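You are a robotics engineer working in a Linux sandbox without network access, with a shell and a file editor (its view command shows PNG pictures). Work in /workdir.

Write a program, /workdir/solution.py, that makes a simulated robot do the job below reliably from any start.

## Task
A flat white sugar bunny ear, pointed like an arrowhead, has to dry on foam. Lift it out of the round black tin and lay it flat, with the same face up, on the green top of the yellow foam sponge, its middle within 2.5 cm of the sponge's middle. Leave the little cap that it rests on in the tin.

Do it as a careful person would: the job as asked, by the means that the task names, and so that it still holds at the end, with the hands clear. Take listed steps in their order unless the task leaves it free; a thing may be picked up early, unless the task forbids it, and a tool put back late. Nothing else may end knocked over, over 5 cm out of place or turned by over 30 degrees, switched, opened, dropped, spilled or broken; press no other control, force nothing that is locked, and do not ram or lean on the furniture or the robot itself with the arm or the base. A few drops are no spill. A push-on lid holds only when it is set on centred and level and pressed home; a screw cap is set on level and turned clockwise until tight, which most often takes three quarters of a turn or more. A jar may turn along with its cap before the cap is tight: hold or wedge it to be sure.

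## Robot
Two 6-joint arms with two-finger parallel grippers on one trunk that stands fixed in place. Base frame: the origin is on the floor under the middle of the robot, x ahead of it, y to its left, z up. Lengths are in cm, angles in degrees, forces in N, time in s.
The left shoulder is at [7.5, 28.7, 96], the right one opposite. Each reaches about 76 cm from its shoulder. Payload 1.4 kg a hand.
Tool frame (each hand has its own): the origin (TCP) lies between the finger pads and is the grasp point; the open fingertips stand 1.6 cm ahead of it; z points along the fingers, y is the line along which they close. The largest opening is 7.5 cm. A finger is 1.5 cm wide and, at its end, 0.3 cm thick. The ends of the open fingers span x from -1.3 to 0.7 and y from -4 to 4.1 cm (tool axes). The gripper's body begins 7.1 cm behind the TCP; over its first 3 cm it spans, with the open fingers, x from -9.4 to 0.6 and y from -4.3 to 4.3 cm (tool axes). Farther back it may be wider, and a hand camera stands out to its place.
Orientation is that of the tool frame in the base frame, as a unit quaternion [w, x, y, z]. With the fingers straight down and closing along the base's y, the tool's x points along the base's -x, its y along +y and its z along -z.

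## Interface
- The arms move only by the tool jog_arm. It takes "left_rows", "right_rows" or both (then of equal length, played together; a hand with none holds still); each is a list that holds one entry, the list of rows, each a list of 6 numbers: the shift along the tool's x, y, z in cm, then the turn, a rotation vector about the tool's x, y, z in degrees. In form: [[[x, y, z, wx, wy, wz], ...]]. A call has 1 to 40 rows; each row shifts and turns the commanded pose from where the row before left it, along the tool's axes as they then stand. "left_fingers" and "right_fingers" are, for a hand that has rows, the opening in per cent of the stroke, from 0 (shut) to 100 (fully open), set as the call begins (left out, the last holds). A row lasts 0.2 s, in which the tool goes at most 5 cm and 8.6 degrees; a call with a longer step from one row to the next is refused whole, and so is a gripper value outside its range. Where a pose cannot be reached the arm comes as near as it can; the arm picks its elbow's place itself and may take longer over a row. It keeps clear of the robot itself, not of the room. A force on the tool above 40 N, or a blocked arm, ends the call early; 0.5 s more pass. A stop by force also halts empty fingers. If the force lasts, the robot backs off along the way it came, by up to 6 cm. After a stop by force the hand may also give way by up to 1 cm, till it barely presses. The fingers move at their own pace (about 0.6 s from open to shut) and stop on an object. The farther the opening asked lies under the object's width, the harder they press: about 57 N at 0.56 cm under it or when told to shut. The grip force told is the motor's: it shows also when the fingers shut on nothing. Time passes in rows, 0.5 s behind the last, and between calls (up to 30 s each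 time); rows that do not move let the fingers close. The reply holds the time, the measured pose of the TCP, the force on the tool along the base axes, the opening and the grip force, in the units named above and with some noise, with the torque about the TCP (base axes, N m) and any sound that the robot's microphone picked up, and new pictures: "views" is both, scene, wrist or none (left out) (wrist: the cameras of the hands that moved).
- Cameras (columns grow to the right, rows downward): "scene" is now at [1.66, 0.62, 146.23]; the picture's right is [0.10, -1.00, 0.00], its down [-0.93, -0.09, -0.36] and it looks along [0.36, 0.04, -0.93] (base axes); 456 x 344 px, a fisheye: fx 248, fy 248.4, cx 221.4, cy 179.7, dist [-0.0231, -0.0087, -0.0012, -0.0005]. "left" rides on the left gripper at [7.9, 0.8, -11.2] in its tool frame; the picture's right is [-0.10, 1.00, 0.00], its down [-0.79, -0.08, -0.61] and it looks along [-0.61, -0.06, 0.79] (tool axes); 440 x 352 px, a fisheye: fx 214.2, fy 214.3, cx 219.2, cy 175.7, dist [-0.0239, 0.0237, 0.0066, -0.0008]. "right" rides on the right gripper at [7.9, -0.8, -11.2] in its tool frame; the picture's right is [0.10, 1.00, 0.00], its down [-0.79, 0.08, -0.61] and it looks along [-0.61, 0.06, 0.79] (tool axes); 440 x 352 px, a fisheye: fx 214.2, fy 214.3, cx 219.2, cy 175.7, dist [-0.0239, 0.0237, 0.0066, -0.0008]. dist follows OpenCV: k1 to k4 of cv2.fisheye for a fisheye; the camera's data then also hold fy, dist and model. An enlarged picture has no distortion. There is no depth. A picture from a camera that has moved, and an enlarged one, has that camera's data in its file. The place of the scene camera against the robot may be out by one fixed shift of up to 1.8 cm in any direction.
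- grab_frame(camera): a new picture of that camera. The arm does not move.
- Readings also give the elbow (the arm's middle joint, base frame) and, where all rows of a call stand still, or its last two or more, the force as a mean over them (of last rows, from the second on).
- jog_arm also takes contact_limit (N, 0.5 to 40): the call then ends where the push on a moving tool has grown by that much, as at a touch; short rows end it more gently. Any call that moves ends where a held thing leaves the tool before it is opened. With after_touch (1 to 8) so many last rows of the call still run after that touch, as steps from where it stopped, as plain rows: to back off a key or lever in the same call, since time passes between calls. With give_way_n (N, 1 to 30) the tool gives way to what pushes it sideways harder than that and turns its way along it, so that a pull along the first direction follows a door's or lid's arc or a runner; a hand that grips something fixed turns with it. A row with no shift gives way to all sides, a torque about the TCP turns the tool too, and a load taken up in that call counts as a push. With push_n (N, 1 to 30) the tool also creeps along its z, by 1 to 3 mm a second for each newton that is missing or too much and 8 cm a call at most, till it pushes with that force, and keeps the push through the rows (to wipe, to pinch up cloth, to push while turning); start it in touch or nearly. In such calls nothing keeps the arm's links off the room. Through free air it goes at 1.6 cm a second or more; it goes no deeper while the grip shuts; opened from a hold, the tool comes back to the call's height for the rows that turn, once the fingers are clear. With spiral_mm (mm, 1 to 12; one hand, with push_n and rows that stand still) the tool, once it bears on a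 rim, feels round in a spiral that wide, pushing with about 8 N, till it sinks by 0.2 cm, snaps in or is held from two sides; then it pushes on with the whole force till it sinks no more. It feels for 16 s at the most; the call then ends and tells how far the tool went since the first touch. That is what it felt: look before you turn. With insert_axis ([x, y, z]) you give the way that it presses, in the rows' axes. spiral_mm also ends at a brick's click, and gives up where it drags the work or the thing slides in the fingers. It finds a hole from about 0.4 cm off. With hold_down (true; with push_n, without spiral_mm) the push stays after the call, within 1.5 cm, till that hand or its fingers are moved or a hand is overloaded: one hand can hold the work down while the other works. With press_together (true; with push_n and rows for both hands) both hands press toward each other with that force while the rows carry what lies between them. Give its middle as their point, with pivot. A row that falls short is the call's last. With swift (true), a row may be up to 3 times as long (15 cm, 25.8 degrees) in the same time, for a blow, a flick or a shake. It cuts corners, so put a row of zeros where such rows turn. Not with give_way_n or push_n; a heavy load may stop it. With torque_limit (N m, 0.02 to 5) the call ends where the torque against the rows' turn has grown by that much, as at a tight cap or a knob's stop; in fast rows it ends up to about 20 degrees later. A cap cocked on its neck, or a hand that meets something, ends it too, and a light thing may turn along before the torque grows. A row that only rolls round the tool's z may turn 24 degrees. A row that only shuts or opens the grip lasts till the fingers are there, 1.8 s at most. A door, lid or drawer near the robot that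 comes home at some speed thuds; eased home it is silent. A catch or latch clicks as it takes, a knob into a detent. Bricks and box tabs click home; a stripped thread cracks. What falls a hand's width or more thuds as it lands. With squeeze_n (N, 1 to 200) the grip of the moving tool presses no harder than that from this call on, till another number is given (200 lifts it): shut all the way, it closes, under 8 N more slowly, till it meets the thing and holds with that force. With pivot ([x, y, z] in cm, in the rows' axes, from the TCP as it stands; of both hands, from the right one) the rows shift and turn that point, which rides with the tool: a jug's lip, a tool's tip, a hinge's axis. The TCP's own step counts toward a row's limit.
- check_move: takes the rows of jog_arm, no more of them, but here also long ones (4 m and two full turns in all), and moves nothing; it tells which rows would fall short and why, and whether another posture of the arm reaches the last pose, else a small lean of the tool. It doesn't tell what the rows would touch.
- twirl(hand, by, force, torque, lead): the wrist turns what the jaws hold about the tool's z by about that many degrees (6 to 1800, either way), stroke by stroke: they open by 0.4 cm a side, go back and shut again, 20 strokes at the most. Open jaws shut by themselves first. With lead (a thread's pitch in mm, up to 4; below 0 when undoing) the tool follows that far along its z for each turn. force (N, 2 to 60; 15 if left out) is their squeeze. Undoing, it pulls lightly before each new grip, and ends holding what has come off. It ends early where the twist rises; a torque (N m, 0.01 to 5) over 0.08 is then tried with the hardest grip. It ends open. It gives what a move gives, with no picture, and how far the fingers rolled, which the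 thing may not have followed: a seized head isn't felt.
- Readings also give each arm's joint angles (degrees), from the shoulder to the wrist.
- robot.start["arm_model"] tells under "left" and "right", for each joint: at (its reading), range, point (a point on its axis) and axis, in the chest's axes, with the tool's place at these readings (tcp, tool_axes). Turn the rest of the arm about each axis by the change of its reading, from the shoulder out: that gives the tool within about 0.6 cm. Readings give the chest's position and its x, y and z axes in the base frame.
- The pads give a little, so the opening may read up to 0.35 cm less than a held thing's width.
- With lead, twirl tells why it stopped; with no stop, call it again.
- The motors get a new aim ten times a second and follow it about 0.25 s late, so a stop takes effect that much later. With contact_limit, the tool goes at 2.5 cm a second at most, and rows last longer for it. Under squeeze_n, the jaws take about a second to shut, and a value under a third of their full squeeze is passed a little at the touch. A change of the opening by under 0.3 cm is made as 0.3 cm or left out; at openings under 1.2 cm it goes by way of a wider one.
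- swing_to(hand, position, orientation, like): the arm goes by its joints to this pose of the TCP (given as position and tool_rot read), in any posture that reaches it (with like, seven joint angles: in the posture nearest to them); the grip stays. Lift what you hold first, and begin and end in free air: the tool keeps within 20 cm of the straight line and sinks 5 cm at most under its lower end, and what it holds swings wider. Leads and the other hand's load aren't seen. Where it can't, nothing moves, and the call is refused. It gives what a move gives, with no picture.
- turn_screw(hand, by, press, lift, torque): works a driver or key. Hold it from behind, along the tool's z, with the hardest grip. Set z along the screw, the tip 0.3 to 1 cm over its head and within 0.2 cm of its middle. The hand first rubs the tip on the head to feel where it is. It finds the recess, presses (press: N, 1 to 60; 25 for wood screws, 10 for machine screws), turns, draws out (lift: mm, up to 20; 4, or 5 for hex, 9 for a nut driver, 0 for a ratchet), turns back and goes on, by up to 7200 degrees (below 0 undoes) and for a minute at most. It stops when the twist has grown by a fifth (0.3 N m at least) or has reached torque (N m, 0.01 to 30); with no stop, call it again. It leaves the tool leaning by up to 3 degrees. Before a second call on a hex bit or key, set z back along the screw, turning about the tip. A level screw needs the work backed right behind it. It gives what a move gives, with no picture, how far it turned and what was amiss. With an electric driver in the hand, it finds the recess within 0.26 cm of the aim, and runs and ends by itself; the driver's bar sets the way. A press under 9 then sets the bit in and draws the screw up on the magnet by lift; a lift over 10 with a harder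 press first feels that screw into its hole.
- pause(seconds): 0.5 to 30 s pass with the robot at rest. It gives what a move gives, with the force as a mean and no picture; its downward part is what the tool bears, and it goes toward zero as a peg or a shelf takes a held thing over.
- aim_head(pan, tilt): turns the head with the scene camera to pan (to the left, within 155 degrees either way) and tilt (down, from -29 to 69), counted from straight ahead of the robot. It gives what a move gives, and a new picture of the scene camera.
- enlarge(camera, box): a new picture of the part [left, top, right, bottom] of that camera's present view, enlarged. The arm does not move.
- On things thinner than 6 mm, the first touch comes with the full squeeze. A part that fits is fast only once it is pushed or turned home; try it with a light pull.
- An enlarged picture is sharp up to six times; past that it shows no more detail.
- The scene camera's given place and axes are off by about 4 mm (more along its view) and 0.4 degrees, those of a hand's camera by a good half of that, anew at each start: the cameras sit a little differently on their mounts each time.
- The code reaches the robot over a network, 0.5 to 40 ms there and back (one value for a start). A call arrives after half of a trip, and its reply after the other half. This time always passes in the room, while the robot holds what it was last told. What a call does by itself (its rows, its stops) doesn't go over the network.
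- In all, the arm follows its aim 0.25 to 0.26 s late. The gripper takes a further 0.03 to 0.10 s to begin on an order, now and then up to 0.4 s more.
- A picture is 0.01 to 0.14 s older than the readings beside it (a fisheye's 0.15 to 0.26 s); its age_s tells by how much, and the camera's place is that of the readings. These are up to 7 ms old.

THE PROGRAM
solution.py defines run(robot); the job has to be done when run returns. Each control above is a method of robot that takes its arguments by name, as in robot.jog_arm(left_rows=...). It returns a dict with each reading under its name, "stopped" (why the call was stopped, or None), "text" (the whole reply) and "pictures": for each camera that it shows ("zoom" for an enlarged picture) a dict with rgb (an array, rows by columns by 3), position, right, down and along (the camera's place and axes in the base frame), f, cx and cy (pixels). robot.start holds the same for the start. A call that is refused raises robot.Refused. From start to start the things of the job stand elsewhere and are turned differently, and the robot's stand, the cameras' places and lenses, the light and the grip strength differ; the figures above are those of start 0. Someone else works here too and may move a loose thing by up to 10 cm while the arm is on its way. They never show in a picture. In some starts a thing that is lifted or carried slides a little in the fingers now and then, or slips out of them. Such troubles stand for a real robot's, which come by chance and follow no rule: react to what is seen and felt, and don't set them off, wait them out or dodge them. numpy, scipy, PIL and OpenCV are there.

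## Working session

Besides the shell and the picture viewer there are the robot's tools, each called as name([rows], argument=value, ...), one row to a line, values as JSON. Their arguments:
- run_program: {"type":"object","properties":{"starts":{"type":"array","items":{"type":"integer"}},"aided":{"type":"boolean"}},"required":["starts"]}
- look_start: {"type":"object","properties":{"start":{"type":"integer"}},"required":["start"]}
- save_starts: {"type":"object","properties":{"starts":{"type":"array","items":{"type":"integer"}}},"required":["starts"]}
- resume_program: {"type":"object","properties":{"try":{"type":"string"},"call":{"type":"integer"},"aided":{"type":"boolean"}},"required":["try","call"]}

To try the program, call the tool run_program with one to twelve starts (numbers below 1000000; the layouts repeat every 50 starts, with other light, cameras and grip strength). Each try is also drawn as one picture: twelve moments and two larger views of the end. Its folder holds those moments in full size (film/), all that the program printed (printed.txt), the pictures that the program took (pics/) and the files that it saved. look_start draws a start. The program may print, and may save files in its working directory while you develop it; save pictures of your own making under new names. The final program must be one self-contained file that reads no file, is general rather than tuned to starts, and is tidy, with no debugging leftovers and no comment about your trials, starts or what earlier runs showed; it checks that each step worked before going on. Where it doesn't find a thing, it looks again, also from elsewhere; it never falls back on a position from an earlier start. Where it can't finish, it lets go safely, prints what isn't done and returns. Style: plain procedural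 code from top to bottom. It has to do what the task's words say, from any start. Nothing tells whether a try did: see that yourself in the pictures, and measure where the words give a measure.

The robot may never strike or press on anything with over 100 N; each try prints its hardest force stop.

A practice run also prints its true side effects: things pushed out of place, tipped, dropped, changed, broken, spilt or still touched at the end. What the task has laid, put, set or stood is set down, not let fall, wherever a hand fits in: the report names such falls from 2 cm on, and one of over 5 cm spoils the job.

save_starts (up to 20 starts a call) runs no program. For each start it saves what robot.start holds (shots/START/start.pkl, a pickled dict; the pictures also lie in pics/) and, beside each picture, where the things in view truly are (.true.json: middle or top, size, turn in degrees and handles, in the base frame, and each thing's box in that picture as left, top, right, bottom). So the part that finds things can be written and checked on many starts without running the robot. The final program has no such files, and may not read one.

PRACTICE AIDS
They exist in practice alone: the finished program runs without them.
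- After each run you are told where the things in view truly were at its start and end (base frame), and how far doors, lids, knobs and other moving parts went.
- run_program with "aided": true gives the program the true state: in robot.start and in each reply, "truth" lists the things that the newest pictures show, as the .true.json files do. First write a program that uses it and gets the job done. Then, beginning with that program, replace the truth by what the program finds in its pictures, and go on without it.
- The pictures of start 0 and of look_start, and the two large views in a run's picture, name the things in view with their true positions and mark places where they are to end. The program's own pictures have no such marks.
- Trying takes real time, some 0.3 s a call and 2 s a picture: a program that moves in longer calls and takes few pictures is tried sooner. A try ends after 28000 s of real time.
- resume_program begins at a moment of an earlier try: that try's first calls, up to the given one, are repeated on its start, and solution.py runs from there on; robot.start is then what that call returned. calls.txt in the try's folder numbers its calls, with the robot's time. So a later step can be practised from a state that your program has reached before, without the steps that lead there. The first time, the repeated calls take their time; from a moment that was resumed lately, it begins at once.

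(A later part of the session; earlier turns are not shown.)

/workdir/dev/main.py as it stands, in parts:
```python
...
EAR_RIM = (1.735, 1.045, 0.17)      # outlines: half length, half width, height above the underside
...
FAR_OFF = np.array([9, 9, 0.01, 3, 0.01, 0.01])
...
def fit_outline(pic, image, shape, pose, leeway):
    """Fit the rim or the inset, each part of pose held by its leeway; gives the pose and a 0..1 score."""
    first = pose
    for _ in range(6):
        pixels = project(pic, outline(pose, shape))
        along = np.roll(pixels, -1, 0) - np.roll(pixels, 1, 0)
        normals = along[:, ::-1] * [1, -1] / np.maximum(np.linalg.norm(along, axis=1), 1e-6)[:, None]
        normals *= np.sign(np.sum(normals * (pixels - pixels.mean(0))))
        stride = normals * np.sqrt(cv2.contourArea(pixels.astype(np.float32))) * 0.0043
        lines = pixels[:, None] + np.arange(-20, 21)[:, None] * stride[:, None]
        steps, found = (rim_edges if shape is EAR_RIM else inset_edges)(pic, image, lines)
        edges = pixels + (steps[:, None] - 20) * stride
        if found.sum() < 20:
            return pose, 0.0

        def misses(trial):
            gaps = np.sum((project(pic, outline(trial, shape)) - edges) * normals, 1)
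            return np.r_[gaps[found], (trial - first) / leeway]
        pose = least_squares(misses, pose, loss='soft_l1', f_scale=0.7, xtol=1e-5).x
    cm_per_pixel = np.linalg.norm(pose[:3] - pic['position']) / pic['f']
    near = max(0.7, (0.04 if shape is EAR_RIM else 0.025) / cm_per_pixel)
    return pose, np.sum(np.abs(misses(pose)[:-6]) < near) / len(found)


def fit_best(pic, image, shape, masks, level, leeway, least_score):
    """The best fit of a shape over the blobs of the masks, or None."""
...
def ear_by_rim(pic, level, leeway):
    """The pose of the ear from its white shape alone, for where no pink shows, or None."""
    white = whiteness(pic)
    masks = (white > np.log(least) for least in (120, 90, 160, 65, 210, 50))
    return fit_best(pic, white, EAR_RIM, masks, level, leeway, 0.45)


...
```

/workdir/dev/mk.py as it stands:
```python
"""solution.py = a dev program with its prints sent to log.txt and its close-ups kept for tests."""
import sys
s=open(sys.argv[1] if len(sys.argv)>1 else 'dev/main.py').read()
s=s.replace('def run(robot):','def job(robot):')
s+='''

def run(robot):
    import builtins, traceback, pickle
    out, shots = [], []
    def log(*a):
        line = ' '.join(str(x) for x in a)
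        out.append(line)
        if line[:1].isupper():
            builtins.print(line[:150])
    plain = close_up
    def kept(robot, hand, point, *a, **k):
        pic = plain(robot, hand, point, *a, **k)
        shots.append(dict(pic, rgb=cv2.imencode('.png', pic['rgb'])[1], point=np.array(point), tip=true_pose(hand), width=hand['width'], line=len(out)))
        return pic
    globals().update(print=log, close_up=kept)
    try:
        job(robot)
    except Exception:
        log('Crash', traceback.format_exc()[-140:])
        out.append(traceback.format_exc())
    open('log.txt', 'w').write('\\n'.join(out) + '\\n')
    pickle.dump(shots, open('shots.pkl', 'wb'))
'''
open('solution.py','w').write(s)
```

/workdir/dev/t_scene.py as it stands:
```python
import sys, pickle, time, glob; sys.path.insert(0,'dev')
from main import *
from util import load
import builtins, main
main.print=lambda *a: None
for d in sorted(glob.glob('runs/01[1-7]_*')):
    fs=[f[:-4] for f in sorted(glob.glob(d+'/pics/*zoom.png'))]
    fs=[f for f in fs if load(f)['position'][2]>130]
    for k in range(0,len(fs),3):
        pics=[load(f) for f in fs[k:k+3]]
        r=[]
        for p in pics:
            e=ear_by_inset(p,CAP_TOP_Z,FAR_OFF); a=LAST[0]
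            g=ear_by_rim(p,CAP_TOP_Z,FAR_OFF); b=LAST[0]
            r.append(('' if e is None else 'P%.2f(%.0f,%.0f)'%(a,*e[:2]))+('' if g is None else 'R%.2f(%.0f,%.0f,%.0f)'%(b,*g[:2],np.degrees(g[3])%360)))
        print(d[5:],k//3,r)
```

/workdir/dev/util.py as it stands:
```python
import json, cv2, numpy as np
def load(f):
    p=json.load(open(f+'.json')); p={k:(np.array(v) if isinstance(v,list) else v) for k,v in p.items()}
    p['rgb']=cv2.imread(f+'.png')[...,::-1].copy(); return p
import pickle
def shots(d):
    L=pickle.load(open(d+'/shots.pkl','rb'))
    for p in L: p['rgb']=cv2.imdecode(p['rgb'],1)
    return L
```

```bash
cd /workdir && sed -n 315,585p dev/main.py
```

```text
# ---------------------------------------------------------------- knowing where a hand is

def tool_axes(yaw, tilt):
    """Fingers closing level and across the heading yaw, leant forward from straight down by tilt."""
    (cy, ct), (sy, st) = np.cos([yaw, tilt]), np.sin([yaw, tilt])
    return np.array([[-cy * ct, -sy, cy * st], [-sy * ct, cy, sy * st], [-st, 0, -ct]])


def read_pose(reply, name):
    w, x, y, z = reply[name + '_tool_rot']
    return np.array(reply[name + '_position'], float), Rotation.from_quat([x, y, z, w]).as_matrix()


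def new_hand(start, name):
    """What is known of a hand; 'shift' and 'twist' at its wrist lead from its read pose to its true one."""
    position, axes = read_pose(start, name)
    lens = start['pictures'][name]
    pivot, shoulder = np.array(start['arm_model'][name]['point'][:2]) + start['chest position']
    return {'name': name, 'side': 1 if name == 'left' else -1,
            'pivot': np.array([*pivot[:2], shoulder[2]]), 'shoulder_out': apart(pivot, shoulder),
            'read': (position, axes), 'aim': (position, axes), 'width': STROKE,
            'shift': np.zeros(3), 'twist': np.zeros(3), 'tip': TIP, 'tip_seen': False, 'frame': np.eye(3), 'lens': lens,
            'eye': axes.T @ (lens['position'] - position), 'eye_axes': camera_axes(lens) @ axes}


def bearing(hand, point):
    return np.arctan2(*(point - hand['pivot'])[1::-1])


def wrist_roll(hand, wrist, axes):
    across = heading(bearing(hand, wrist) + np.pi / 2) @ axes
    return np.arctan2(across[0], across[1])


def twist_at(hand, wrist, axes):
    """The twist as a turn in tool axes; it arises before the last joint, so it does not roll with the tool."""
    return turn_by(hand['twist'] @ turn_by([0, 0, wrist_roll(hand, wrist, axes)]))


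def true_pose(hand):
    """The place of the fingertips and the tool's axes, in the frame that the hand works in."""
    position, axes = hand['read']
    wrist = position + axes @ WRIST + hand['shift']
    axes = axes @ twist_at(hand, wrist, axes)
    return (wrist + axes @ (hand['tip'] - WRIST)) @ hand['frame'], hand['frame'].T @ axes


def pose_to_read(hand, tip, axes):
    tip, axes = hand['frame'] @ tip, hand['frame'] @ axes
    wrist = tip + axes @ (WRIST - hand['tip'])
    rough = axes @ twist_at(hand, wrist, axes).T
    axes = axes @ twist_at(hand, wrist, rough).T
    return wrist - hand['shift'] - axes @ WRIST, axes


def placed(hand, pic):
    """A hand camera's picture with the camera's true place and axes."""
    tip, axes = true_pose(hand)
    right, down, along = hand['eye_axes'] @ axes.T
    return dict(pic, position=tip + axes @ (hand['eye'] - hand['tip']), right=right, down=down, along=along)


def take_in(hand, pic):
    """Update the hand's read pose from its picture, whose data are finer than the readings."""
    axes = Rotation.from_matrix(camera_axes(pic).T @ hand['eye_axes']).as_matrix()
    hand['read'] = pic['position'] - axes @ hand['eye'], axes
    return placed(hand, pic)


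def close_up(robot, hand, point, half=36):
    return take_in(hand, enlarge_at(robot, hand['name'], placed(hand, hand['lens']), point, half))


def locate_hand(robot, hand, scene):
    """Match the table's grain to the map to learn the hand's true pose; gives the picture or None."""
    pic = robot.grab_frame(camera=hand['name'])['pictures'][hand['name']]
    seen = take_in(hand, pic)
    cells, marks = grain_marks(top_view([seen], TABLE_Z))
    if len(cells) < 30:
        return None
    map_cells, map_marks = scene['grain']
    pairs = [(a.queryIdx, a.trainIdx) for a, b in cv2.BFMatcher().knnMatch(marks, map_marks, k=2)
             if a.distance < 0.8 * b.distance]
    if len(pairs) < 30:
        print('      NOT located', len(pairs))  # DBG
        return None
    here, there = cells[[a for a, _ in pairs]], map_cells[[b for _, b in pairs]]
    agree = cv2.findHomography(here, there, cv2.RANSAC, 3)[1].ravel() > 0
    if agree.sum() < 30:
        print('      NOT located', len(pairs), agree.sum())  # DBG
        return None
    pixels, points = project(seen, map_points(here[agree], TABLE_Z)), map_points(there[agree], TABLE_Z)

    known = np.r_[hand['shift'], hand['twist']]
    leeway = np.repeat([0.5, 0.025], 3) * (0.7 if known.any() else 5)

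    def misses(x):
        gaps = project(placed(dict(hand, shift=x[:3], twist=x[3:]), pic), points) - pixels
        return np.r_[gaps.ravel(), (x - known) / leeway]
    fit = least_squares(misses, known, loss='soft_l1', f_scale=0.5)
    if np.linalg.norm(fit.x[:3]) > 5 or np.linalg.norm(fit.x[3:]) > np.radians(14):
        print('      NOT located', fit.x)  # DBG
        return None
    hand.update(shift=fit.x[:3], twist=fit.x[3:])
    print('      located', hand['name'], agree.sum(), fit.x[:3], np.degrees(fit.x[3:]), 'tip', true_pose(hand)[0])  # DBG
    return placed(hand, pic)


def see_fingertip(robot, hand, side):
    """Where one open finger shows on the tool's plane through TIP: (y of its back, z of its end)."""
    step = 0.008
    y, z = np.meshgrid(side * (STROKE / 2 + np.arange(-0.8, 1.6, step)), np.arange(3.4, -1.4, -step))
    tip, axes = true_pose(hand)
    pic = close_up(robot, hand, tip + axes @ ([TIP[0], side * STROKE / 2, 1.0] - hand['tip']))
    tip, axes = true_pose(hand)
    grey = sample(pic, tip + (np.stack([0 * y + TIP[0], y, z], -1) - hand['tip']) @ axes.T).mean(-1)
    dark, light = np.percentile(grey, [3, 70])
    count, labels, stats, _ = cv2.connectedComponentsWithStats((grey < (dark + light) / 2).astype(np.uint8))
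    if count < 2 or light < 2 * dark + 20:
        return None
    finger = labels == 1 + np.argmax(stats[1:, cv2.CC_STAT_AREA])
    end = np.argmax(finger.sum(1) >= 5)
    rows = np.arange(end + round(0.3 / step), end + round(1.3 / step))
    if end < 5 or rows[-1] >= len(finger):
        return None
    back = y[0, -1 - np.argmax(finger[rows, ::-1], 1)]
    if np.std(back - np.polyval(np.polyfit(rows, back, 1), rows)) > 0.01:
        return None
    return np.array([back.mean(), z[end, 0]])


def locate_fingertips(robot, hand):
    """Measure the fingertips' place before the hand's camera, against the bright room."""
    for yaw, tilt in ((0, 68), (25, 70), (-20, 65), (15, 80), (-10, 55)):
        if hand['tip_seen']:
            break
        move(robot, hand, np.array([44, 42 * hand['side'], 103]),
             tool_axes(np.radians(yaw) * hand['side'], np.radians(tilt)), step=4.0)
        set_fingers(robot, hand, STROKE)
        ends = [see_fingertip(robot, hand, side) for side in (-1, 1)]
        if ends[0] is not None and ends[1] is not None:
            seen = np.array([TIP[0], *(ends[0] + ends[1]) / 2])
            tip = hand['eye'] + (seen - hand['eye']) * TIP_SPAN / (ends[1][0] - ends[0][0])
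            print('      tips', hand['name'], yaw, tilt, tip)  # DBG
            if np.linalg.norm(tip - TIP) < 1.4:
                hand['tip'], hand['tip_seen'] = tip, True
    return hand['tip_seen']


# ---------------------------------------------------------------- moving a hand

def jog(robot, hand, rows, **options):
    """Play rows and let the hand come to rest; False if the call ended early."""
    name = hand['name']
    reply = robot.jog_arm(**{name + '_rows': [rows + [[0.0] * 6] * 2]}, **options)
    hand['read'], hand['width'] = read_pose(reply, name), reply[name + '_gripper_width']
    if reply['stopped'] or 'out of reach' in reply['text']:
        print('The', name, 'hand stopped early:', reply['stopped'] or 'out of reach')
        print('      ', [l for l in reply['text'].split('\n') if not l.startswith(('left_', 'right_', 'chest', 'head'))], reply[name + '_joint angles'], 'tip', true_pose(hand)[0], 'slack', slack(hand, *true_pose(hand)), slack(hand, *true_pose(dict(hand, read=hand['aim']))))  # DBG
        hand['aim'] = hand['read']
        return False
    return True


def aim_at(robot, hand, position, axes, step=3.0):
    """Shift the commanded pose along a straight line, by at most step cm a row."""
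    start, now = hand['aim']
    turn = Rotation.from_matrix(now.T @ axes).as_rotvec()
    count = int(max(1, np.ceil(np.linalg.norm(position - start) / step),
                    np.ceil(np.degrees(np.linalg.norm(turn)) / (2 * step))))
    rows = []
    for _ in range(count):
        rows.append(np.r_[now.T @ (position - start) / count, np.degrees(turn) / count].tolist())
        now = now @ turn_by(turn / count)
    hand['aim'] = position, axes
    return all(jog(robot, hand, rows[i:i + 38]) for i in range(0, count, 38))


def move(robot, hand, tip, axes, step=3.0):
    """Send the fingertips to a pose; they stop up to a centimetre short of it."""
    return aim_at(robot, hand, *pose_to_read(hand, tip, axes), step)


def nudge(robot, hand, tip, axes, step):
    """Add what the fingertips lack of a pose to the command, which makes up for the arm's lag."""
    position, wanted = pose_to_read(hand, tip, axes)
    (read, read_axes), (aim, aim_axes) = hand['read'], hand['aim']
    return aim_at(robot, hand, aim + position - read, wanted @ read_axes.T @ aim_axes, step)


def set_fingers(robot, hand, width, squeeze=200):
    options = {hand['name'] + '_fingers': 100 * width / STROKE, 'squeeze_n': squeeze}
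    return jog(robot, hand, [[0.0] * 6] * 3, **options)


def rise(robot, hand, step=2.0):
    """Bring the fingertips straight up, clear of the tin's rim."""
    tip, axes = true_pose(hand)
    return tip[2] > CARRY_Z - 1 or move(robot, hand, above(hand, tip, axes, CARRY_Z + 0.8), axes, step)


def park(robot, hand):
    """Take the hand up and away to its side, out of the scene camera's view of the table."""
    for _ in range(3):
        rise(robot, hand)
        if true_pose(hand)[0][2] > RIM_Z + 1 and move(
                robot, hand, np.array([27, 46 * hand['side'], 100]), tool_axes(0, np.radians(15)), 4.0):
            return


# ---------------------------------------------------------------- choosing poses

def slack(hand, tip, axes):
    """How far the arm stays from its limits at a pose; three degrees count as a centimetre."""
    position, axes = pose_to_read(hand, tip, axes)
    wrist = position + axes @ WRIST - hand['pivot']
    out = heading(np.arctan2(wrist[1], wrist[0]))
    lean = np.arctan2(axes[:, 2] @ out, -axes[2, 2])
    ahead = wrist @ out - hand['shoulder_out'] - WRIST_LINK * np.sin(lean)
    above = wrist[2] + WRIST_LINK * np.cos(lean)
    span = np.hypot(ahead, above)
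    forearm = np.arctan2(above, ahead) - np.arccos(
        min(1, (span ** 2 + FOREARM ** 2 - UPPER_ARM ** 2) / (2 * span * FOREARM)))
    roll = wrist_roll(hand, wrist + hand['pivot'], axes)
    return min(UPPER_ARM + FOREARM - span, span - 15, (BEND_LIMIT - 90 - np.degrees(forearm - lean)) / 3,
               (ROLL_LIMIT - abs(np.degrees(roll))) / 3)


def to_wall(points, tin):
    return np.hypot(apart(points, tin) - TIN_RADIUS + 0.15, np.maximum(points[:, 2] - RIM_Z, 0))


def to_sponge(points, sponge):
    local = (points - sponge[:3]) @ turn_by(sponge[3] * UP)
    return np.linalg.norm(np.maximum(np.c_[np.abs(local[:, :2]) - SPONGE_SIZE / 2, local[:, 2]], 0), axis=1)


def clearance(tip, axes, scene):
    """How far the hand stays from the tin and the sponge, and its camera from the table."""
    balls, radii = tip + (HAND_BALLS[:, :3] - TIP) @ axes.T, HAND_BALLS[:, 3]
    gaps = to_wall(balls, scene['tin'])
    if tip[2] < SPONGE_TOP_Z - 1.5:
        gaps = np.minimum(gaps, to_sponge(balls, scene['sponge']))
    return min((gaps - radii).min(), balls[0, 2] - radii[0] - TABLE_Z)


def in_sight(tip, axes, scene):
    """Whether the hand's camera sees its fingertips past the tin and the sponge."""
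    line = tip + (SIGHT_LINE - TIP) @ axes.T
    return min(to_wall(line, scene['tin']).min(), to_sponge(line, scene['sponge']).min()) > 0.4


def above(hand, tip, axes, z):
    """The place at the level z on the way up from tip, drawn in where the arm's reach is short."""
    top = np.array([*tip[:2], z])
    return top - heading(bearing(hand, tip)) * np.clip(2.5 - slack(hand, top, axes), 0, 0.35 * abs(z - tip[2]))


def tightness(hand, tip, axes, scene):
    """A cost that grows as a pose, or the way up from it, nears the arm's limits or a thing."""
    reach = slack(hand, tip, axes) - 0.7
    room = clearance(tip, axes, scene) - 0.7 if reach > 0 else 0
    if room > 0:
        top = above(hand, tip, axes, CARRY_Z)
        reach = min(reach, slack(hand, top, axes) - 0.7)
        room = min(room, clearance((tip + top) / 2, axes, scene) - 0.7)
    return 1.5 / (reach + 0.3) + 1.5 / (room + 0.3) if reach > 0 and room > 0 else np.inf


def grip(ear, yaw, depth):
    """Where the fingertips' corners go for a pinch with the hand at yaw, and the width they meet."""
```

```bash
cd /workdir && grep -n "def egg_guesses" -A22 dev/main_v2.py; cat dev/t_plan.py dev/t_meet.py dev/mont.py; nproc
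```

```text
130:def egg_guesses(pic, mask, shape, level):
131-    """Poses on a level that lay the shape over blobs of about its size, each with the blob's edge."""
132-    mask = cv2.morphologyEx(mask.astype(np.uint8), cv2.MORPH_OPEN, np.ones((2, 2)))
133-    for contour in cv2.findContours(mask, cv2.RETR_LIST, cv2.CHAIN_APPROX_NONE)[0]:
134-        if len(contour) < 16:
135-            continue
136-        edge = on_level(pic, contour[:, 0], level + shape[2])
137-        origin = edge.mean(0)
138-        ring = (edge - origin)[:, :2].astype(np.float32)
139-        area = cv2.contourArea(ring)
140-        size = np.sqrt(area / (np.pi * shape[0] * shape[1]))
141-        if not 0.62 < size < 1.55 or area < 0.85 * cv2.contourArea(cv2.convexHull(ring)):
142-            continue
143-        centre, _, angle = cv2.fitEllipse(ring)
144-        for yaw in np.radians(angle + np.array([90, 270])):
145-            middle = origin + [*centre, 0] + shape[0] * EAR_TAPER / 4 * heading(yaw)
146-            yield np.array([*middle[:2], level, yaw, 0, 0]), size, edge
147-
148-
149-def pinkness(pic):
150-    rgb = cv2.GaussianBlur(pic['rgb'].astype(np.float32), (0, 0), 0.7)
151-    return (rgb[..., 0] - rgb[..., 1:].mean(-1)) / (rgb[..., 0] + 5)
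152-
import sys, pickle, time, glob; sys.path.insert(0,'dev')
from main import *
L=pickle.load(open('dev/layouts.pkl','rb'))
start=pickle.load(open('shots/0/start.pkl','rb'))
hands=[new_hand(start,n) for n in ('left','right')]
for s in range(30):
    tin=np.array([*L[s][0][:2],RIM_Z]); sp=np.array([*L[s][1][:2],SPONGE_TOP_Z]); ear=np.array([*tin[:2],CAP_TOP_Z,0,0,0])
    t=time.time(); o=[]
    for h in hands:
        c,turn,tilt=best_grasp(h,ear,sp,dict(tin=tin,on_cap=True))
        if c<np.inf:
            _,(c2,place,yaw,t2)=best_lay(lay_options(h,sp,tin),tilt)
            o.append(f"{h['name']} cost {c:.1f} turn {np.degrees(turn):.0f} tilt {np.degrees(tilt):.0f}->{np.degrees(t2):.0f} yaw {np.degrees(yaw):.0f} short {apart(place,sp):.1f}")
        else: o.append('-')
    print(s,' | '.join(o),round(time.time()-t,1))
import sys, pickle; sys.path.insert(0,'dev')
from main import *
start=pickle.load(open('shots/0/start.pkl','rb'))
L,R=[new_hand(start,n) for n in ('left','right')]
def post(hand,tip,axes):
    position, axes = pose_to_read(hand, tip, axes)
    wrist = position + axes @ WRIST - hand['pivot']
    out = heading(np.arctan2(wrist[1], wrist[0]))
    lean = np.arctan2(axes[:, 2] @ out, -axes[2, 2])
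    ahead = wrist @ out - hand['shoulder_out'] - WRIST_LINK * np.sin(lean)
    above = wrist[2] + WRIST_LINK * np.cos(lean)
    span = np.hypot(ahead, above)
    forearm = np.arctan2(above, ahead) - np.arccos(min(1, (span ** 2 + FOREARM ** 2 - UPPER_ARM ** 2) / (2 * span * FOREARM)))
    side=np.degrees(np.arcsin(axes[:,2]@np.cross(UP,out)))
    balls = tip + (HAND_BALLS[:, :3] - TIP) @ axes.T
    low=min((balls[:,2]-HAND_BALLS[:,3]).min(), above+hand['pivot'][2]-5)
    return np.array([span, np.degrees(forearm-lean), side, np.degrees(wrist_roll(hand,wrist+hand['pivot'],axes)), np.degrees(lean), low])
def cost(p):
    return max(p[0]-47, (p[1]+15)/3, (abs(p[2])-55)/3, (abs(p[3])-95)/3, 85-p[5], (p[4]-100)/3, (-140-p[1])/3)
rng=np.random.default_rng(0)
res=[]
for k in range(60000):
    az,el,ro=rng.uniform(60,130),rng.uniform(-50,30),rng.uniform(-180,180)
    F=Rotation.from_euler('ZYZ',[az,90-el,ro],degrees=True).as_matrix()
    for sg in (1,-1):
        c=-9
        for M in ([40,0,92],[52,0,92]):
            M=np.array(M,float)
            c=max(c,cost(post(L,M,F@tool_axes(0,np.radians(28)))))
            if c>3: break
            for tg in (10,35):
                G=F@turn_by([0,0,sg*np.pi/2])@np.diag([1,-1,-1])@tool_axes(0,np.radians(tg))
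                c=max(c,cost(post(R,M,G)))
        res.append((c,az,el,ro,sg))
res.sort()
for c,az,el,ro,sg in res[:10]:
    F=Rotation.from_euler('ZYZ',[az,90-el,ro],degrees=True).as_matrix(); M=np.array([46,0,92.])
    print(np.round([c,az,el,ro,sg],1),post(L,M,F@tool_axes(0,np.radians(28))).round(0),[post(R,M,F@turn_by([0,0,sg*np.pi/2])@np.diag([1,-1,-1])@tool_axes(0,np.radians(tg))).round(0) for tg in (10,35)])
import sys, cv2, numpy as np
out=sys.argv[1]; cols=int(sys.argv[2]); sc=float(sys.argv[3]); fs=sys.argv[4:]
ims=[cv2.imread(f) for f in fs]
H=max(i.shape[0] for i in ims); W=max(i.shape[1] for i in ims)
T=[]
for f,i in zip(fs,ims):
    t=np.zeros((H,W,3),np.uint8); t[:i.shape[0],:i.shape[1]]=i
    t=cv2.resize(t,None,fx=sc,fy=sc,interpolation=cv2.INTER_CUBIC if sc>1 else cv2.INTER_AREA)
    p=f.split('/')
    cv2.putText(t,(p[1] if len(p)>2 else '')+' '+p[-1][:-4],(3,14),0,0.45,(0,255,255),1)
    T.append(t)
while len(T)%cols: T.append(T[0]*0)
cv2.imwrite(out,np.vstack([np.hstack(T[i:i+cols]) for i in range(0,len(T),cols)]))
2
```

```bash
cd /workdir && cp dev/main.py dev/main_v3.py && python - <<'E'
s=open('dev/main.py').read()
s=s.replace("stride = normals * np.sqrt(cv2.contourArea(pixels.astype(np.float32))) * 0.0043","stride = normals * max(0.0043 * np.sqrt(cv2.contourArea(pixels.astype(np.float32))), 0.35 * (shape is EAR_RIM))")
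s=s.replace("for least in (120, 90, 160, 65, 210, 50))","for least in (120, 90, 160, 65, 200, 235, 50))")
open('dev/main.py','w').write(s)
E
time python dev/t_scene.py
```

```text
011_start0 0 ['P1.00(50,-16)R1.00(50,-16,358)', 'P1.00(50,-16)R0.96(50,-16,359)', '']
011_start0 1 ['P0.99(56,-16)R1.00(56,-16,45)', 'P1.00(56,-16)R1.00(56,-16,46)', '']
011_start0 2 ['P1.00(56,-16)R1.00(56,-16,45)', 'P1.00(56,-16)R1.00(56,-16,46)', '']
011_start0 3 ['P1.00(56,-16)R1.00(56,-16,45)', 'P1.00(56,-16)R1.00(56,-16,46)', '']
011_start0 4 ['P1.00(56,-16)R1.00(56,-16,45)', 'P1.00(56,-16)R1.00(56,-16,45)', '']
011_start2 0 ['P1.00(37,-6)R1.00(37,-6,359)', 'P1.00(37,-6)R1.00(37,-6,359)', '']
011_start2 1 ['R0.56(57,-40,289)', 'P1.00(41,21)R0.89(41,21,339)', 'P1.00(40,21)R0.82(41,21,340)']
011_start3 0 ['P1.00(53,-18)R0.99(53,-18,358)', 'P1.00(52,-18)R0.97(53,-18,358)', '']
011_start3 1 ['R1.00(55,-22,188)', 'R1.00(55,-22,189)', '']
011_start3 2 ['R1.00(57,-14,195)', 'R1.00(57,-14,194)', '']
011_start3 3 ['R1.00(57,-14,195)', 'R1.00(57,-14,194)', '']
011_start3 4 ['R1.00(57,-14,194)', 'R1.00(57,-14,194)', '']
011_start7 0 ['P1.00(51,-14)R0.99(52,-14,358)', 'P1.00(52,-14)R0.99(52,-14,358)', '']
011_start7 1 ['R0.60(71,-38,269)', 'P1.00(42,2)R1.00(42,2,29)', 'P1.00(42,2)R0.78(42,2,31)']
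011_start7 2 ['R0.58(71,-38,269)', 'P1.00(42,2)R1.00(43,2,29)', 'P1.00(42,2)R0.92(43,2,28)']
011_start7 3 ['R0.67(71,-38,269)', 'P1.00(61,20)R0.99(61,20,347)', 'P1.00(61,20)R0.99(61,20,347)']
012_start0 0 ['P1.00(50,-16)R1.00(50,-16,359)', 'P1.00(50,-16)R1.00(50,-16,359)', '']
012_start1 0 ['P0.62(47,-13)R0.99(47,-13,359)', 'P0.69(47,-13)R0.96(47,-13,359)', '']
012_start10 0 ['P1.00(50,-11)R1.00(50,-11,358)', 'P1.00(50,-11)R1.00(50,-11,358)', '']
012_start11 0 ['P1.00(42,-8)R1.00(42,-8,358)', 'P1.00(42,-8)R1.00(42,-8,359)', '']
012_start12 0 ['P1.00(49,-12)R0.99(49,-12,359)', 'P1.00(49,-12)R0.99(49,-12,359)', '']
012_start13 0 ['P0.69(52,-12)R1.00(52,-12,358)', 'P0.79(52,-12)R1.00(52,-12,358)', '']
012_start2 0 ['P1.00(37,-6)R0.99(37,-6,359)', 'P1.00(37,-6)R1.00(37,-6,359)', '']
012_start3 0 ['P1.00(52,-18)R0.97(53,-18,358)', 'P1.00(52,-18)R0.97(53,-18,358)', '']
012_start7 0 ['P1.00(52,-14)R1.00(52,-14,358)', 'P1.00(52,-14)R1.00(52,-14,358)', '']
012_start9 0 ['P1.00(46,-5)R1.00(46,-5,359)', 'P1.00(46,-5)R0.96(46,-5,360)', 'R0.56(85,32,301)']
013_start0 0 ['P1.00(50,-16)R1.00(50,-16,358)', 'P1.00(50,-16)R0.97(50,-16,359)', '']
013_start0 1 ['R0.56(69,-36,91)', 'P1.00(49,18)R0.93(49,18,329)', 'P1.00(49,18)R0.89(49,18,330)']
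013_start1 0 ['R0.97(47,-13,359)', 'P0.67(47,-13)R0.99(47,-13,359)', '']
013_start1 1 ['R0.51(67,-34,72)', 'R0.81(50,20,321)', 'R0.83(50,20,322)']
013_start26 0 ['P1.00(56,-9)R1.00(56,-9,358)', 'P1.00(56,-9)R1.00(56,-9,358)', '']
013_start26 1 ['P1.00(56,-9)R1.00(56,-9,358)', 'P1.00(56,-9)R1.00(56,-9,358)', '']
013_start4 0 ['P1.00(56,-19)R0.94(56,-19,358)', 'P1.00(56,-19)R0.99(56,-19,358)', '']
013_start4 1 ['P0.88(60,-2)R0.67(60,-2,303)', 'P1.00(60,-2)R0.88(60,-2,303)', 'R0.50(88,18,213)']
013_start7 0 ['P1.00(51,-14)R0.99(52,-14,358)', 'P1.00(52,-14)R0.99(52,-14,358)', '']
013_start7 1 ['R0.68(71,-32,272)', 'P0.99(42,1)R1.00(42,1,301)', 'P0.81(42,1)R0.71(42,1,300)']
013_start8 0 ['P1.00(52,-2)R1.00(52,-2,360)', 'P1.00(52,-2)R1.00(52,-2,0)', '']
013_start8 1 ['R0.54(71,-16,270)', 'P1.00(56,24)R0.96(56,24,75)', 'P1.00(56,24)R0.90(56,24,74)']
014_start1 0 ['P0.62(47,-13)R0.96(47,-13,359)', 'P0.69(47,-13)R0.94(47,-13,359)', '']
014_start1 1 ['R0.57(73,-33,268)', 'R0.99(49,14,294)', 'R0.96(49,14,293)']
014_start26 0 ['P1.00(56,-9)R1.00(56,-9,358)', 'P1.00(56,-9)R1.00(56,-9,358)', '']
014_start26 1 ['P1.00(56,-9)R1.00(56,-9,359)', 'P1.00(56,-9)R1.00(56,-9,359)', '']
014_start4 0 ['P1.00(56,-19)R0.94(56,-19,358)', 'P1.00(56,-19)R0.99(56,-19,358)', '']
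014_start4 1 ['P0.85(60,-2)R0.69(60,-2,308)', 'P1.00(60,-2)R0.89(60,-2,308)', '']
015_start1 0 ['P0.64(47,-13)R0.93(47,-13,359)', 'P0.67(47,-13)R0.99(47,-13,359)', '']
015_start1 1 ['R0.53(67,-34,72)', 'R0.92(50,21,327)', 'R0.88(50,21,327)']
015_start10 0 ['P1.00(50,-11)R1.00(50,-11,358)', 'P1.00(50,-11)R1.00(50,-11,358)', '']
015_start10 1 ['R0.53(69,-35,94)', 'P1.00(48,12)R0.88(48,12,318)', 'P0.94(48,12)R0.93(48,12,318)']
015_start11 0 ['P1.00(42,-8)R1.00(42,-8,359)', 'P1.00(42,-8)R1.00(42,-8,358)', '']
015_start11 1 ['R0.62(61,-35,93)', 'P1.00(52,25)R0.97(52,25,83)', 'P1.00(52,25)R1.00(52,25,82)']
015_start12 0 ['P1.00(49,-12)R0.99(49,-12,359)', 'P1.00(49,-12)R1.00(49,-12,359)', '']
015_start12 1 ['R0.61(69,-46,282)', 'P1.00(52,23)R0.92(52,23,331)', 'P1.00(52,23)R0.94(52,23,332)']
015_start2 0 ['P1.00(37,-6)R1.00(37,-6,359)', 'P1.00(37,-6)R1.00(37,-6,359)', '']
015_start2 1 ['R0.54(57,-40,288)', 'P1.00(40,21)R0.92(40,21,75)', 'P1.00(40,21)R0.85(40,21,75)']
015_start26 0 ['P1.00(56,-9)R1.00(56,-9,358)', 'P1.00(56,-9)R1.00(56,-9,358)', '']
015_start26 1 ['P1.00(56,-9)R1.00(56,-9,359)', 'P1.00(56,-9)R1.00(56,-9,359)', '']
015_start3 0 ['P1.00(52,-18)R0.97(53,-18,358)', 'P1.00(52,-18)R0.97(53,-18,358)', '']
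015_start3 1 ['R0.58(72,-38,92)', 'P1.00(54,1)R0.92(54,2,309)', 'P0.72(54,1)R0.74(54,2,313)']
015_start4 0 ['P1.00(56,-19)R0.97(56,-19,358)', 'P1.00(56,-19)R0.99(56,-19,358)', '']
015_start4 1 ['P0.82(60,-2)R0.64(61,-2,299)', 'P1.00(60,-2)R0.90(61,-2,299)', 'R0.46(88,18,215)']
015_start5 0 ['R0.97(56,-12,359)', 'R0.97(56,-12,358)', '']
015_start5 1 ['R0.58(75,-32,92)', 'R0.90(52,23,327)', 'R0.82(52,23,327)']
015_start6 0 ['P0.82(56,-14)R0.97(56,-14,359)', 'P1.00(56,-14)R1.00(56,-14,359)', '']
015_start6 1 ['R0.53(76,-38,249)', 'P0.92(59,14)R0.76(59,15,315)', 'P0.69(59,14)R0.85(59,15,315)']
015_start7 0 ['P1.00(51,-14)R0.99(52,-14,358)', 'P1.00(52,-14)R0.99(52,-14,358)', '']
015_start7 1 ['R0.68(71,-32,272)', 'P0.96(42,2)R1.00(42,2,303)', 'P0.71(42,2)R0.83(42,2,301)']
015_start9 0 ['P1.00(46,-5)R0.97(46,-5,359)', 'P1.00(46,-5)R1.00(46,-5,359)', 'R0.56(85,32,105)']
015_start9 1 ['R0.54(66,-38,276)', 'R0.61(77,-19,90)', 'P1.00(46,30)R0.94(47,30,90)']
016_start10 0 ['P1.00(50,-11)R1.00(50,-11,358)', 'P1.00(50,-11)R1.00(50,-11,358)', '']
016_start2 0 ['P1.00(37,-6)R0.99(37,-6,359)', 'P1.00(37,-6)R1.00(37,-6,359)', 'R0.54(74,30,101)']
016_start7 0 ['P1.00(51,-14)R0.99(52,-14,358)', 'P1.00(52,-14)R0.99(52,-14,358)', '']
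017_start13 0 ['P0.69(52,-12)R1.00(52,-12,358)', 'P0.79(52,-12)R1.00(52,-12,358)', '']
017_start13 1 ['R0.57(84,-11,109)', 'R0.93(56,4,307)', 'R0.94(56,4,306)']
017_start14 0 ['P0.97(51,-6)R1.00(51,-6,359)', 'P1.00(51,-6)R1.00(51,-6,359)', '']
017_start14 1 ['R0.71(72,-26,271)', 'P1.00(54,22)R0.92(54,22,322)', 'P0.86(54,22)R0.96(54,22,321)']
017_start15 0 ['P1.00(52,-24)R1.00(52,-24,357)', 'P1.00(52,-24)R1.00(52,-24,357)', '']
017_start15 1 ['R0.51(71,-45,252)', 'P1.00(57,2)R0.97(57,2,309)', 'P0.88(57,2)R0.88(57,2,310)']
017_start16 0 ['P1.00(46,-15)R0.99(46,-15,358)', 'P1.00(46,-15)R0.99(46,-15,359)', '']
017_start16 1 ['R0.64(65,-36,272)', 'P1.00(39,3)R0.81(39,3,316)', 'P1.00(39,3)R0.93(39,3,316)']
017_start17 0 ['P1.00(45,-6)R1.00(45,-6,359)', 'P1.00(45,-6)R1.00(45,-6,359)', '']
017_start17 1 ['R0.51(68,-23,71)', 'R0.49(69,-17,259)', 'P1.00(51,29)R0.97(51,29,90)']
017_start18 0 ['P0.69(51,-12)R1.00(51,-12,359)', 'P0.67(51,-12)R0.99(51,-12,359)', '']
017_start18 1 ['R0.58(70,-42,92)', 'R0.83(46,19,331)', 'R0.92(46,19,332)']
017_start19 0 ['P1.00(52,-14)R1.00(52,-14,357)', 'P1.00(52,-14)R1.00(52,-14,357)', '']
017_start19 1 ['R0.53(71,-42,94)', 'P1.00(50,23)R0.92(50,23,320)', 'P1.00(50,23)R0.92(50,23,320)']
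017_start20 0 ['P1.00(57,-17)R1.00(57,-17,358)', 'P1.00(57,-17)R1.00(57,-17,358)', '']
017_start20 1 ['R0.60(75,-44,93)', 'R0.99(70,9,11)', 'R0.97(70,9,11)']
017_start21 0 ['P1.00(48,-17)R1.00(48,-17,358)', 'P1.00(48,-17)R1.00(48,-17,358)', '']
017_start21 1 ['R0.54(68,-40,72)', 'P1.00(49,10)R0.99(49,10,316)', 'P1.00(49,10)R1.00(49,10,316)']
017_start22 0 ['P0.75(50,-13)R1.00(50,-13,358)', 'P0.72(50,-13)R1.00(50,-13,358)', '']
017_start22 1 ['R0.54(80,-26,276)', 'R0.92(50,16,326)', 'R0.99(50,16,326)']
017_start23 0 ['P1.00(51,-5)R1.00(51,-5,359)', 'P1.00(51,-5)R1.00(51,-5,359)', 'R0.49(72,1,140)']
017_start23 1 ['R0.61(71,-39,275)', 'P1.00(60,12)R0.86(60,12,64)', 'P1.00(60,12)R0.86(60,12,64)']
017_start26 0 ['P1.00(56,-9)R1.00(56,-9,358)', 'P1.00(56,-9)R1.00(56,-9,358)', '']
017_start26 1 ['P1.00(56,-9)R0.99(56,-9,357)', 'P1.00(56,-9)R1.00(56,-9,357)', '']
real	3m39.617s
user	3m38.241s
sys	0m1.200s
```

```bash
cd /workdir && python - <<'E'
s=open('dev/main.py').read()
s=s.replace("return fit_best(pic, white, EAR_RIM, masks, level, leeway, 0.45)","return fit_best(pic, white, EAR_RIM, masks, level, leeway, 0.76 if leeway is FAR_OFF else 0.45)")
open('dev/main.py','w').write(s)
E
python dev/mk.py && python -c "import ast;ast.parse(open('solution.py').read())"
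```

```text
(no output)
```

run_program(starts=[0,7,26,24,25,27], aided=true)

```text
start 0: the program ran to its end; ended at 61 s after 52 calls; force stops 0; side effects: none; picture: runs/018_start0/film.png
truly, at the start (base frame, cm): sugar bunny ear middle [51.0, -15.0, 77.7], turned 0.0 degrees; sponge middle [48.7, 18.1, 77.6]; cake tin middle [51.0, -15.0, 79.7], turned -90.0 degrees
truly, at the end (base frame, cm): sugar bunny ear middle [47.8, 17.5, 79.4], turned -43.0 degrees; sponge middle [48.5, 17.8, 77.6]; cake tin middle [51.0, -15.0, 79.7], turned -90.0 degrees; lid middle [50.7, -15.0, 76.9], turned -91.0 degrees
truly, parts that move: golden syrup bottle flip lid turns from 0 (shut) to 150 (open) degrees: -0 at the start, -0 to -0 on the way, -0 at the end
The ear lies on the sponge. 0.5523825022634861 [ 49.67 -15.58  77.5 ]

start 7: the program ran to its end; ended at 54 s after 48 calls; force stops 0; side effects: none; picture: runs/018_start7/film.png
truly, at the start (base frame, cm): sugar bunny ear middle [51.0, -12.9, 77.7], turned 0.0 degrees; sponge middle [59.5, 20.4, 77.6]; cake tin middle [51.0, -12.9, 79.7], turned -90.0 degrees; lid middle [51.0, -12.9, 76.9], turned -90.0 degrees
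truly, at the end (base frame, cm): sugar bunny ear middle [59.6, 20.5, 79.4], turned 65.0 degrees; sponge middle [59.4, 20.6, 77.6]
truly, parts that move: golden syrup bottle flip lid turns from 0 (shut) to 150 (open) degrees: -0 at the start, -0 to -0 on the way, -0 at the end
The ear lies on the sponge. 0.4024701370335594 [ 50.76 -13.45  77.5 ]

start 26: the program ran to its end; ended at 91 s after 84 calls; force stops 0; side effects: none; picture: runs/018_start26/film.png
truly, at the start (base frame, cm): sugar bunny ear middle [56.0, -8.8, 77.7], turned 0.0 degrees; sponge middle [60.7, 9.9, 77.6]; cake tin middle [56.0, -8.8, 79.7], turned -90.0 degrees
truly, at the end (base frame, cm): sugar bunny ear middle [60.0, 9.3, 79.4], turned 35.0 degrees; sponge middle [60.6, 9.8, 77.6]
truly, parts that move: golden syrup bottle flip lid turns from 0 (shut) to 150 (open) degrees: -0 at the start, -0 to -0 on the way, -0 at the end
The right hand stopped early: stopped in row 5 (right hand): the held thing left the tool; the commanded pose is now the measured one
The ear lies on the sponge. 0.6504703638620861 [55.22 -8.66 77.5 ]

start 24: the program ran to its end; ended at 57 s after 47 calls; force stops 0; side effects: none; picture: runs/018_start24/film.png
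truly, at the start (base frame, cm): sugar bunny ear middle [51.0, -7.1, 77.7], turned 0.0 degrees; sponge middle [52.4, 13.2, 77.6]; cake tin middle [51.0, -7.1, 79.7], turned -90.0 degrees; ramekin middle [67.5, -4.6, 78.3], turned -90.0 degrees
truly, at the end (base frame, cm): sugar bunny ear middle [52.5, 13.3, 79.4], turned -61.0 degrees; sponge middle [52.4, 13.1, 77.6]
truly, parts that move: golden syrup bottle flip lid turns from 0 (shut) to 150 (open) degrees: -0 at the start, -0 to -0 on the way, -0 at the end
The ear lies on the sponge. 0.34920724073719556 [51.44 -6.8  77.5 ]

start 25: the program ran to its end; ended at 55 s after 48 calls; force stops 0; side effects: none; picture: runs/018_start25/film.png
truly, at the start (base frame, cm): sugar bunny ear middle [40.0, -12.0, 77.7], turned 0.0 degrees; sponge middle [35.5, 9.0, 77.6]; cake tin middle [40.0, -12.0, 79.7], turned -90.0 degrees; lid middle [40.0, -12.0, 76.9], turned -90.0 degrees; tub lid middle [60.5, 11.5, 76.4], turned -90.0 degrees; ramekin middle [56.5, -9.5, 78.3], turned -90.0 degrees; golden syrup bottle flip lid middle [67.0, -15.0, 93.1], turned to -0.0 degrees (shut 0.0, open 150.0); golden syrup bottle middle [67.0, -15.0, 84.3], turned -70.0 degrees
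truly, at the end (base frame, cm): sugar bunny ear middle [35.6, 9.1, 79.4], turned -37.0 degrees; sponge middle [35.5, 9.0, 77.6]; cake tin middle [40.0, -12.0, 79.7], turned -90.0 degrees; lid middle [39.8, -12.0, 76.9], turned -91.0 degrees
truly, parts that move: golden syrup bottle flip lid turns from 0 (shut) to 150 (open) degrees: -0 at the start, -0 to -0 on the way, -0 at the end
The ear lies on the sponge. 0.23969499599422472 [ 40.47 -11.02  77.5 ]

start 27: the program ran to its end; ended at 52 s after 46 calls; force stops 0; side effects: none; picture: runs/018_start27/film.png
truly, at the start (base frame, cm): sugar bunny ear middle [49.4, -7.0, 77.7], turned 0.0 degrees; sponge middle [49.9, 10.3, 77.6]; cake tin middle [49.4, -7.0, 79.7], turned -90.0 degrees; lid middle [49.4, -7.0, 76.9], turned -90.0 degrees
truly, at the end (base frame, cm): sugar bunny ear middle [50.0, 10.2, 79.4], turned -46.0 degrees; sponge middle [49.8, 10.3, 77.6]
truly, parts that move: golden syrup bottle flip lid turns from 0 (shut) to 150 (open) degrees: -0 at the start, -0 to -0 on the way, -0 at the end
The ear lies on the sponge. 0.3448009230196471 [48.55 -7.55 77.5 ]
```

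```bash
cd /workdir && cat runs/018_start26/log.txt
```

```text
      tin score 0.54 0.19
      cap area 0.7 r 0.97 [55.24 -8.17 77.5 ]
   scene tin [55.88 -8.96 83.5 ] sponge [60.56  9.59 79.2   1.88] ear [56.1  -8.92 77.5   6.29  0.    0.  ] True
      located left 80 [-0.1   0.14  0.12] [-0.75 -1.64 -0.28] tip [ 26.74  46.51 100.05]
      located right 91 [-1.58 -0.57  0.22] [-1.7  -5.82 -0.52] tip [ 27.48 -47.46 100.31]
   plan [60.56  9.59 79.2   1.88] [  inf 12.82]
      tips right 0 68 [ 0.58 -0.02  1.53]
      located right 55 [-1.48 -0.09  1.08] [-0.77 -7.09 -1.56] tip [ 52.8  -10.56  90.55]
   approach 89.0 [57.25 -8.48 78.63  6.31  0.    0.  ] 1.0
      pink 0.4 0.13
   grasp right 14.79 [74.  37.5]
   approach 88.0 [56.32 -9.09 77.53  6.28  0.    0.01] 1.0
      pink 0.4 0.14
   approach 83.5 [56.02 -8.81 77.35  6.28  0.01  0.01] 1.0
      pink 0.41 0.14
   approach 80.5 [56.05 -8.76 77.42  6.27  0.02  0.02] 1.0
      pink 0.41 0.14
      see None w 4.7 tip-ear [-0.29 -0.53  0.76]
      see None w 4.7 tip-ear [-0.05 -0.4   0.48]
      see None w 4.7 tip-ear [ 0.23 -0.29  0.3 ]
      see None w 4.7 tip-ear [-0.17 -0.38 -0.64]
      see None w 3.22 tip-ear [-0.29 -0.44 -0.89]
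The right hand stopped early: stopped in row 5 (right hand): the held thing left the tool; the commanded pose is now the measured one
       ['t: 33.4', "right joints allow a turn about the tool's z of: [170.0, -60.0]", 'stopped in row 5 (right hand): the held thing left the tool; the commanded pose is now the measured one'] [16.1, 64.6, 0.0, 50.8, 51.0, 60.0, -53.0] tip [55.37 -9.43 77.67] slack 2.6629723358211734 2.4807154938670095
   lifted 2.21
   risen 0.0 [ 53.6  -10.14  85.61]
      tin score 0.53 0.2
      cap area 3.1 r 1.64 [55.24 -8.97 77.5 ]
   scene tin [55.88 -8.96 83.5 ] sponge [60.56  9.52 79.2   1.89] ear [56.63 -8.18 76.4   6.75  0.    0.  ] True
      located left 82 [-0.07  0.11  0.16] [-0.83 -1.67 -0.34] tip [26.6  46.11 99.96]
      located right 125 [-1.53 -0.52  0.26] [-1.53 -5.86 -0.33] tip [ 28.09 -45.21  99.89]
   plan [60.56  9.52 79.2   1.89] [29.58 14.58]
      located right 346 [-1.6  -0.13  0.52] [-0.67 -6.05  0.53] tip [52.57 -9.9  89.83]
   approach 89.0 [56.41 -7.74 77.72  6.74  0.01  0.  ] 1.0
      pink 0.39 0.12
   grasp right 14.72 [ 0.  22.5]
   approach 88.0 [56.66 -8.12 76.49  6.74  0.01  0.  ] 1.0
      pink 0.39 0.12
   approach 82.4 [56.67 -8.15 76.27  6.74  0.01  0.  ] 1.0
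      pink 0.4 0.13
   approach 79.4 [56.74 -8.04 76.43  6.74  0.02  0.  ] 1.0
      pink 0.43 0.15
      see [56.78 -8.1  76.45  6.75  0.02 -0.  ] w 3.44 tip-ear [-0.41 -0.24  1.62]
      see [56.85 -8.05 76.43  6.74  0.02 -0.  ] w 3.44 tip-ear [-0.75 -0.31  0.83]
      see [56.95 -8.06 76.46  6.74  0.02 -0.  ] w 3.44 tip-ear [-0.88 -0.28  0.49]
      see [57.06 -8.07 76.41  6.74  0.02 -0.  ] w 3.44 tip-ear [-0.67 -0.19  0.16]
      see [57.11 -8.18 76.4   6.74  0.02 -0.  ] w 3.44 tip-ear [-0.56 -0.14  0.16]
      see [57.18 -8.22 76.43  6.74  0.02 -0.  ] w 3.44 tip-ear [-0.45 -0.1   0.08]
      see [57.24 -8.11 76.4   6.95  0.02 -0.  ] w 2.07 tip-ear [-0.26 -0.22  0.15]
   lifted 2.07
   risen 2.07 [53.35 -9.9  85.45]
   lay 8.01 [60.56  9.52 79.2 ] [20.9 53. ]
      located right 236 [-1.96 -0.43  0.25] [-0.61 -5.01  1.39] tip [57.42  8.02 87.79]
      sponge [60.13  9.36 79.2   1.89] w 2.07
   lay 7.84 [60.56  9.52 79.2 ] [20.9 53. ]
      located right 172 [-2.29 -0.43  0.37] [-0.77 -5.06  1.2 ] tip [59.06  9.21 82.75]
      sponge None w 2.07
      down [ 0.11 -0.1   0.87] 2.07
      down [ 0.01 -0.08 -0.1 ] 2.07
      tin score 0.54 0.19
      cap area 7.5 r 1.67 [55.22 -8.66 77.5 ]
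   scene tin [55.88 -8.96 83.5 ] sponge [60.47  9.5  79.2   1.95] ear [60.13  8.95 79.2   6.9   0.    0.  ] True
The ear lies on the sponge. 0.6504703638620861 [55.22 -8.66 77.5 ]
```

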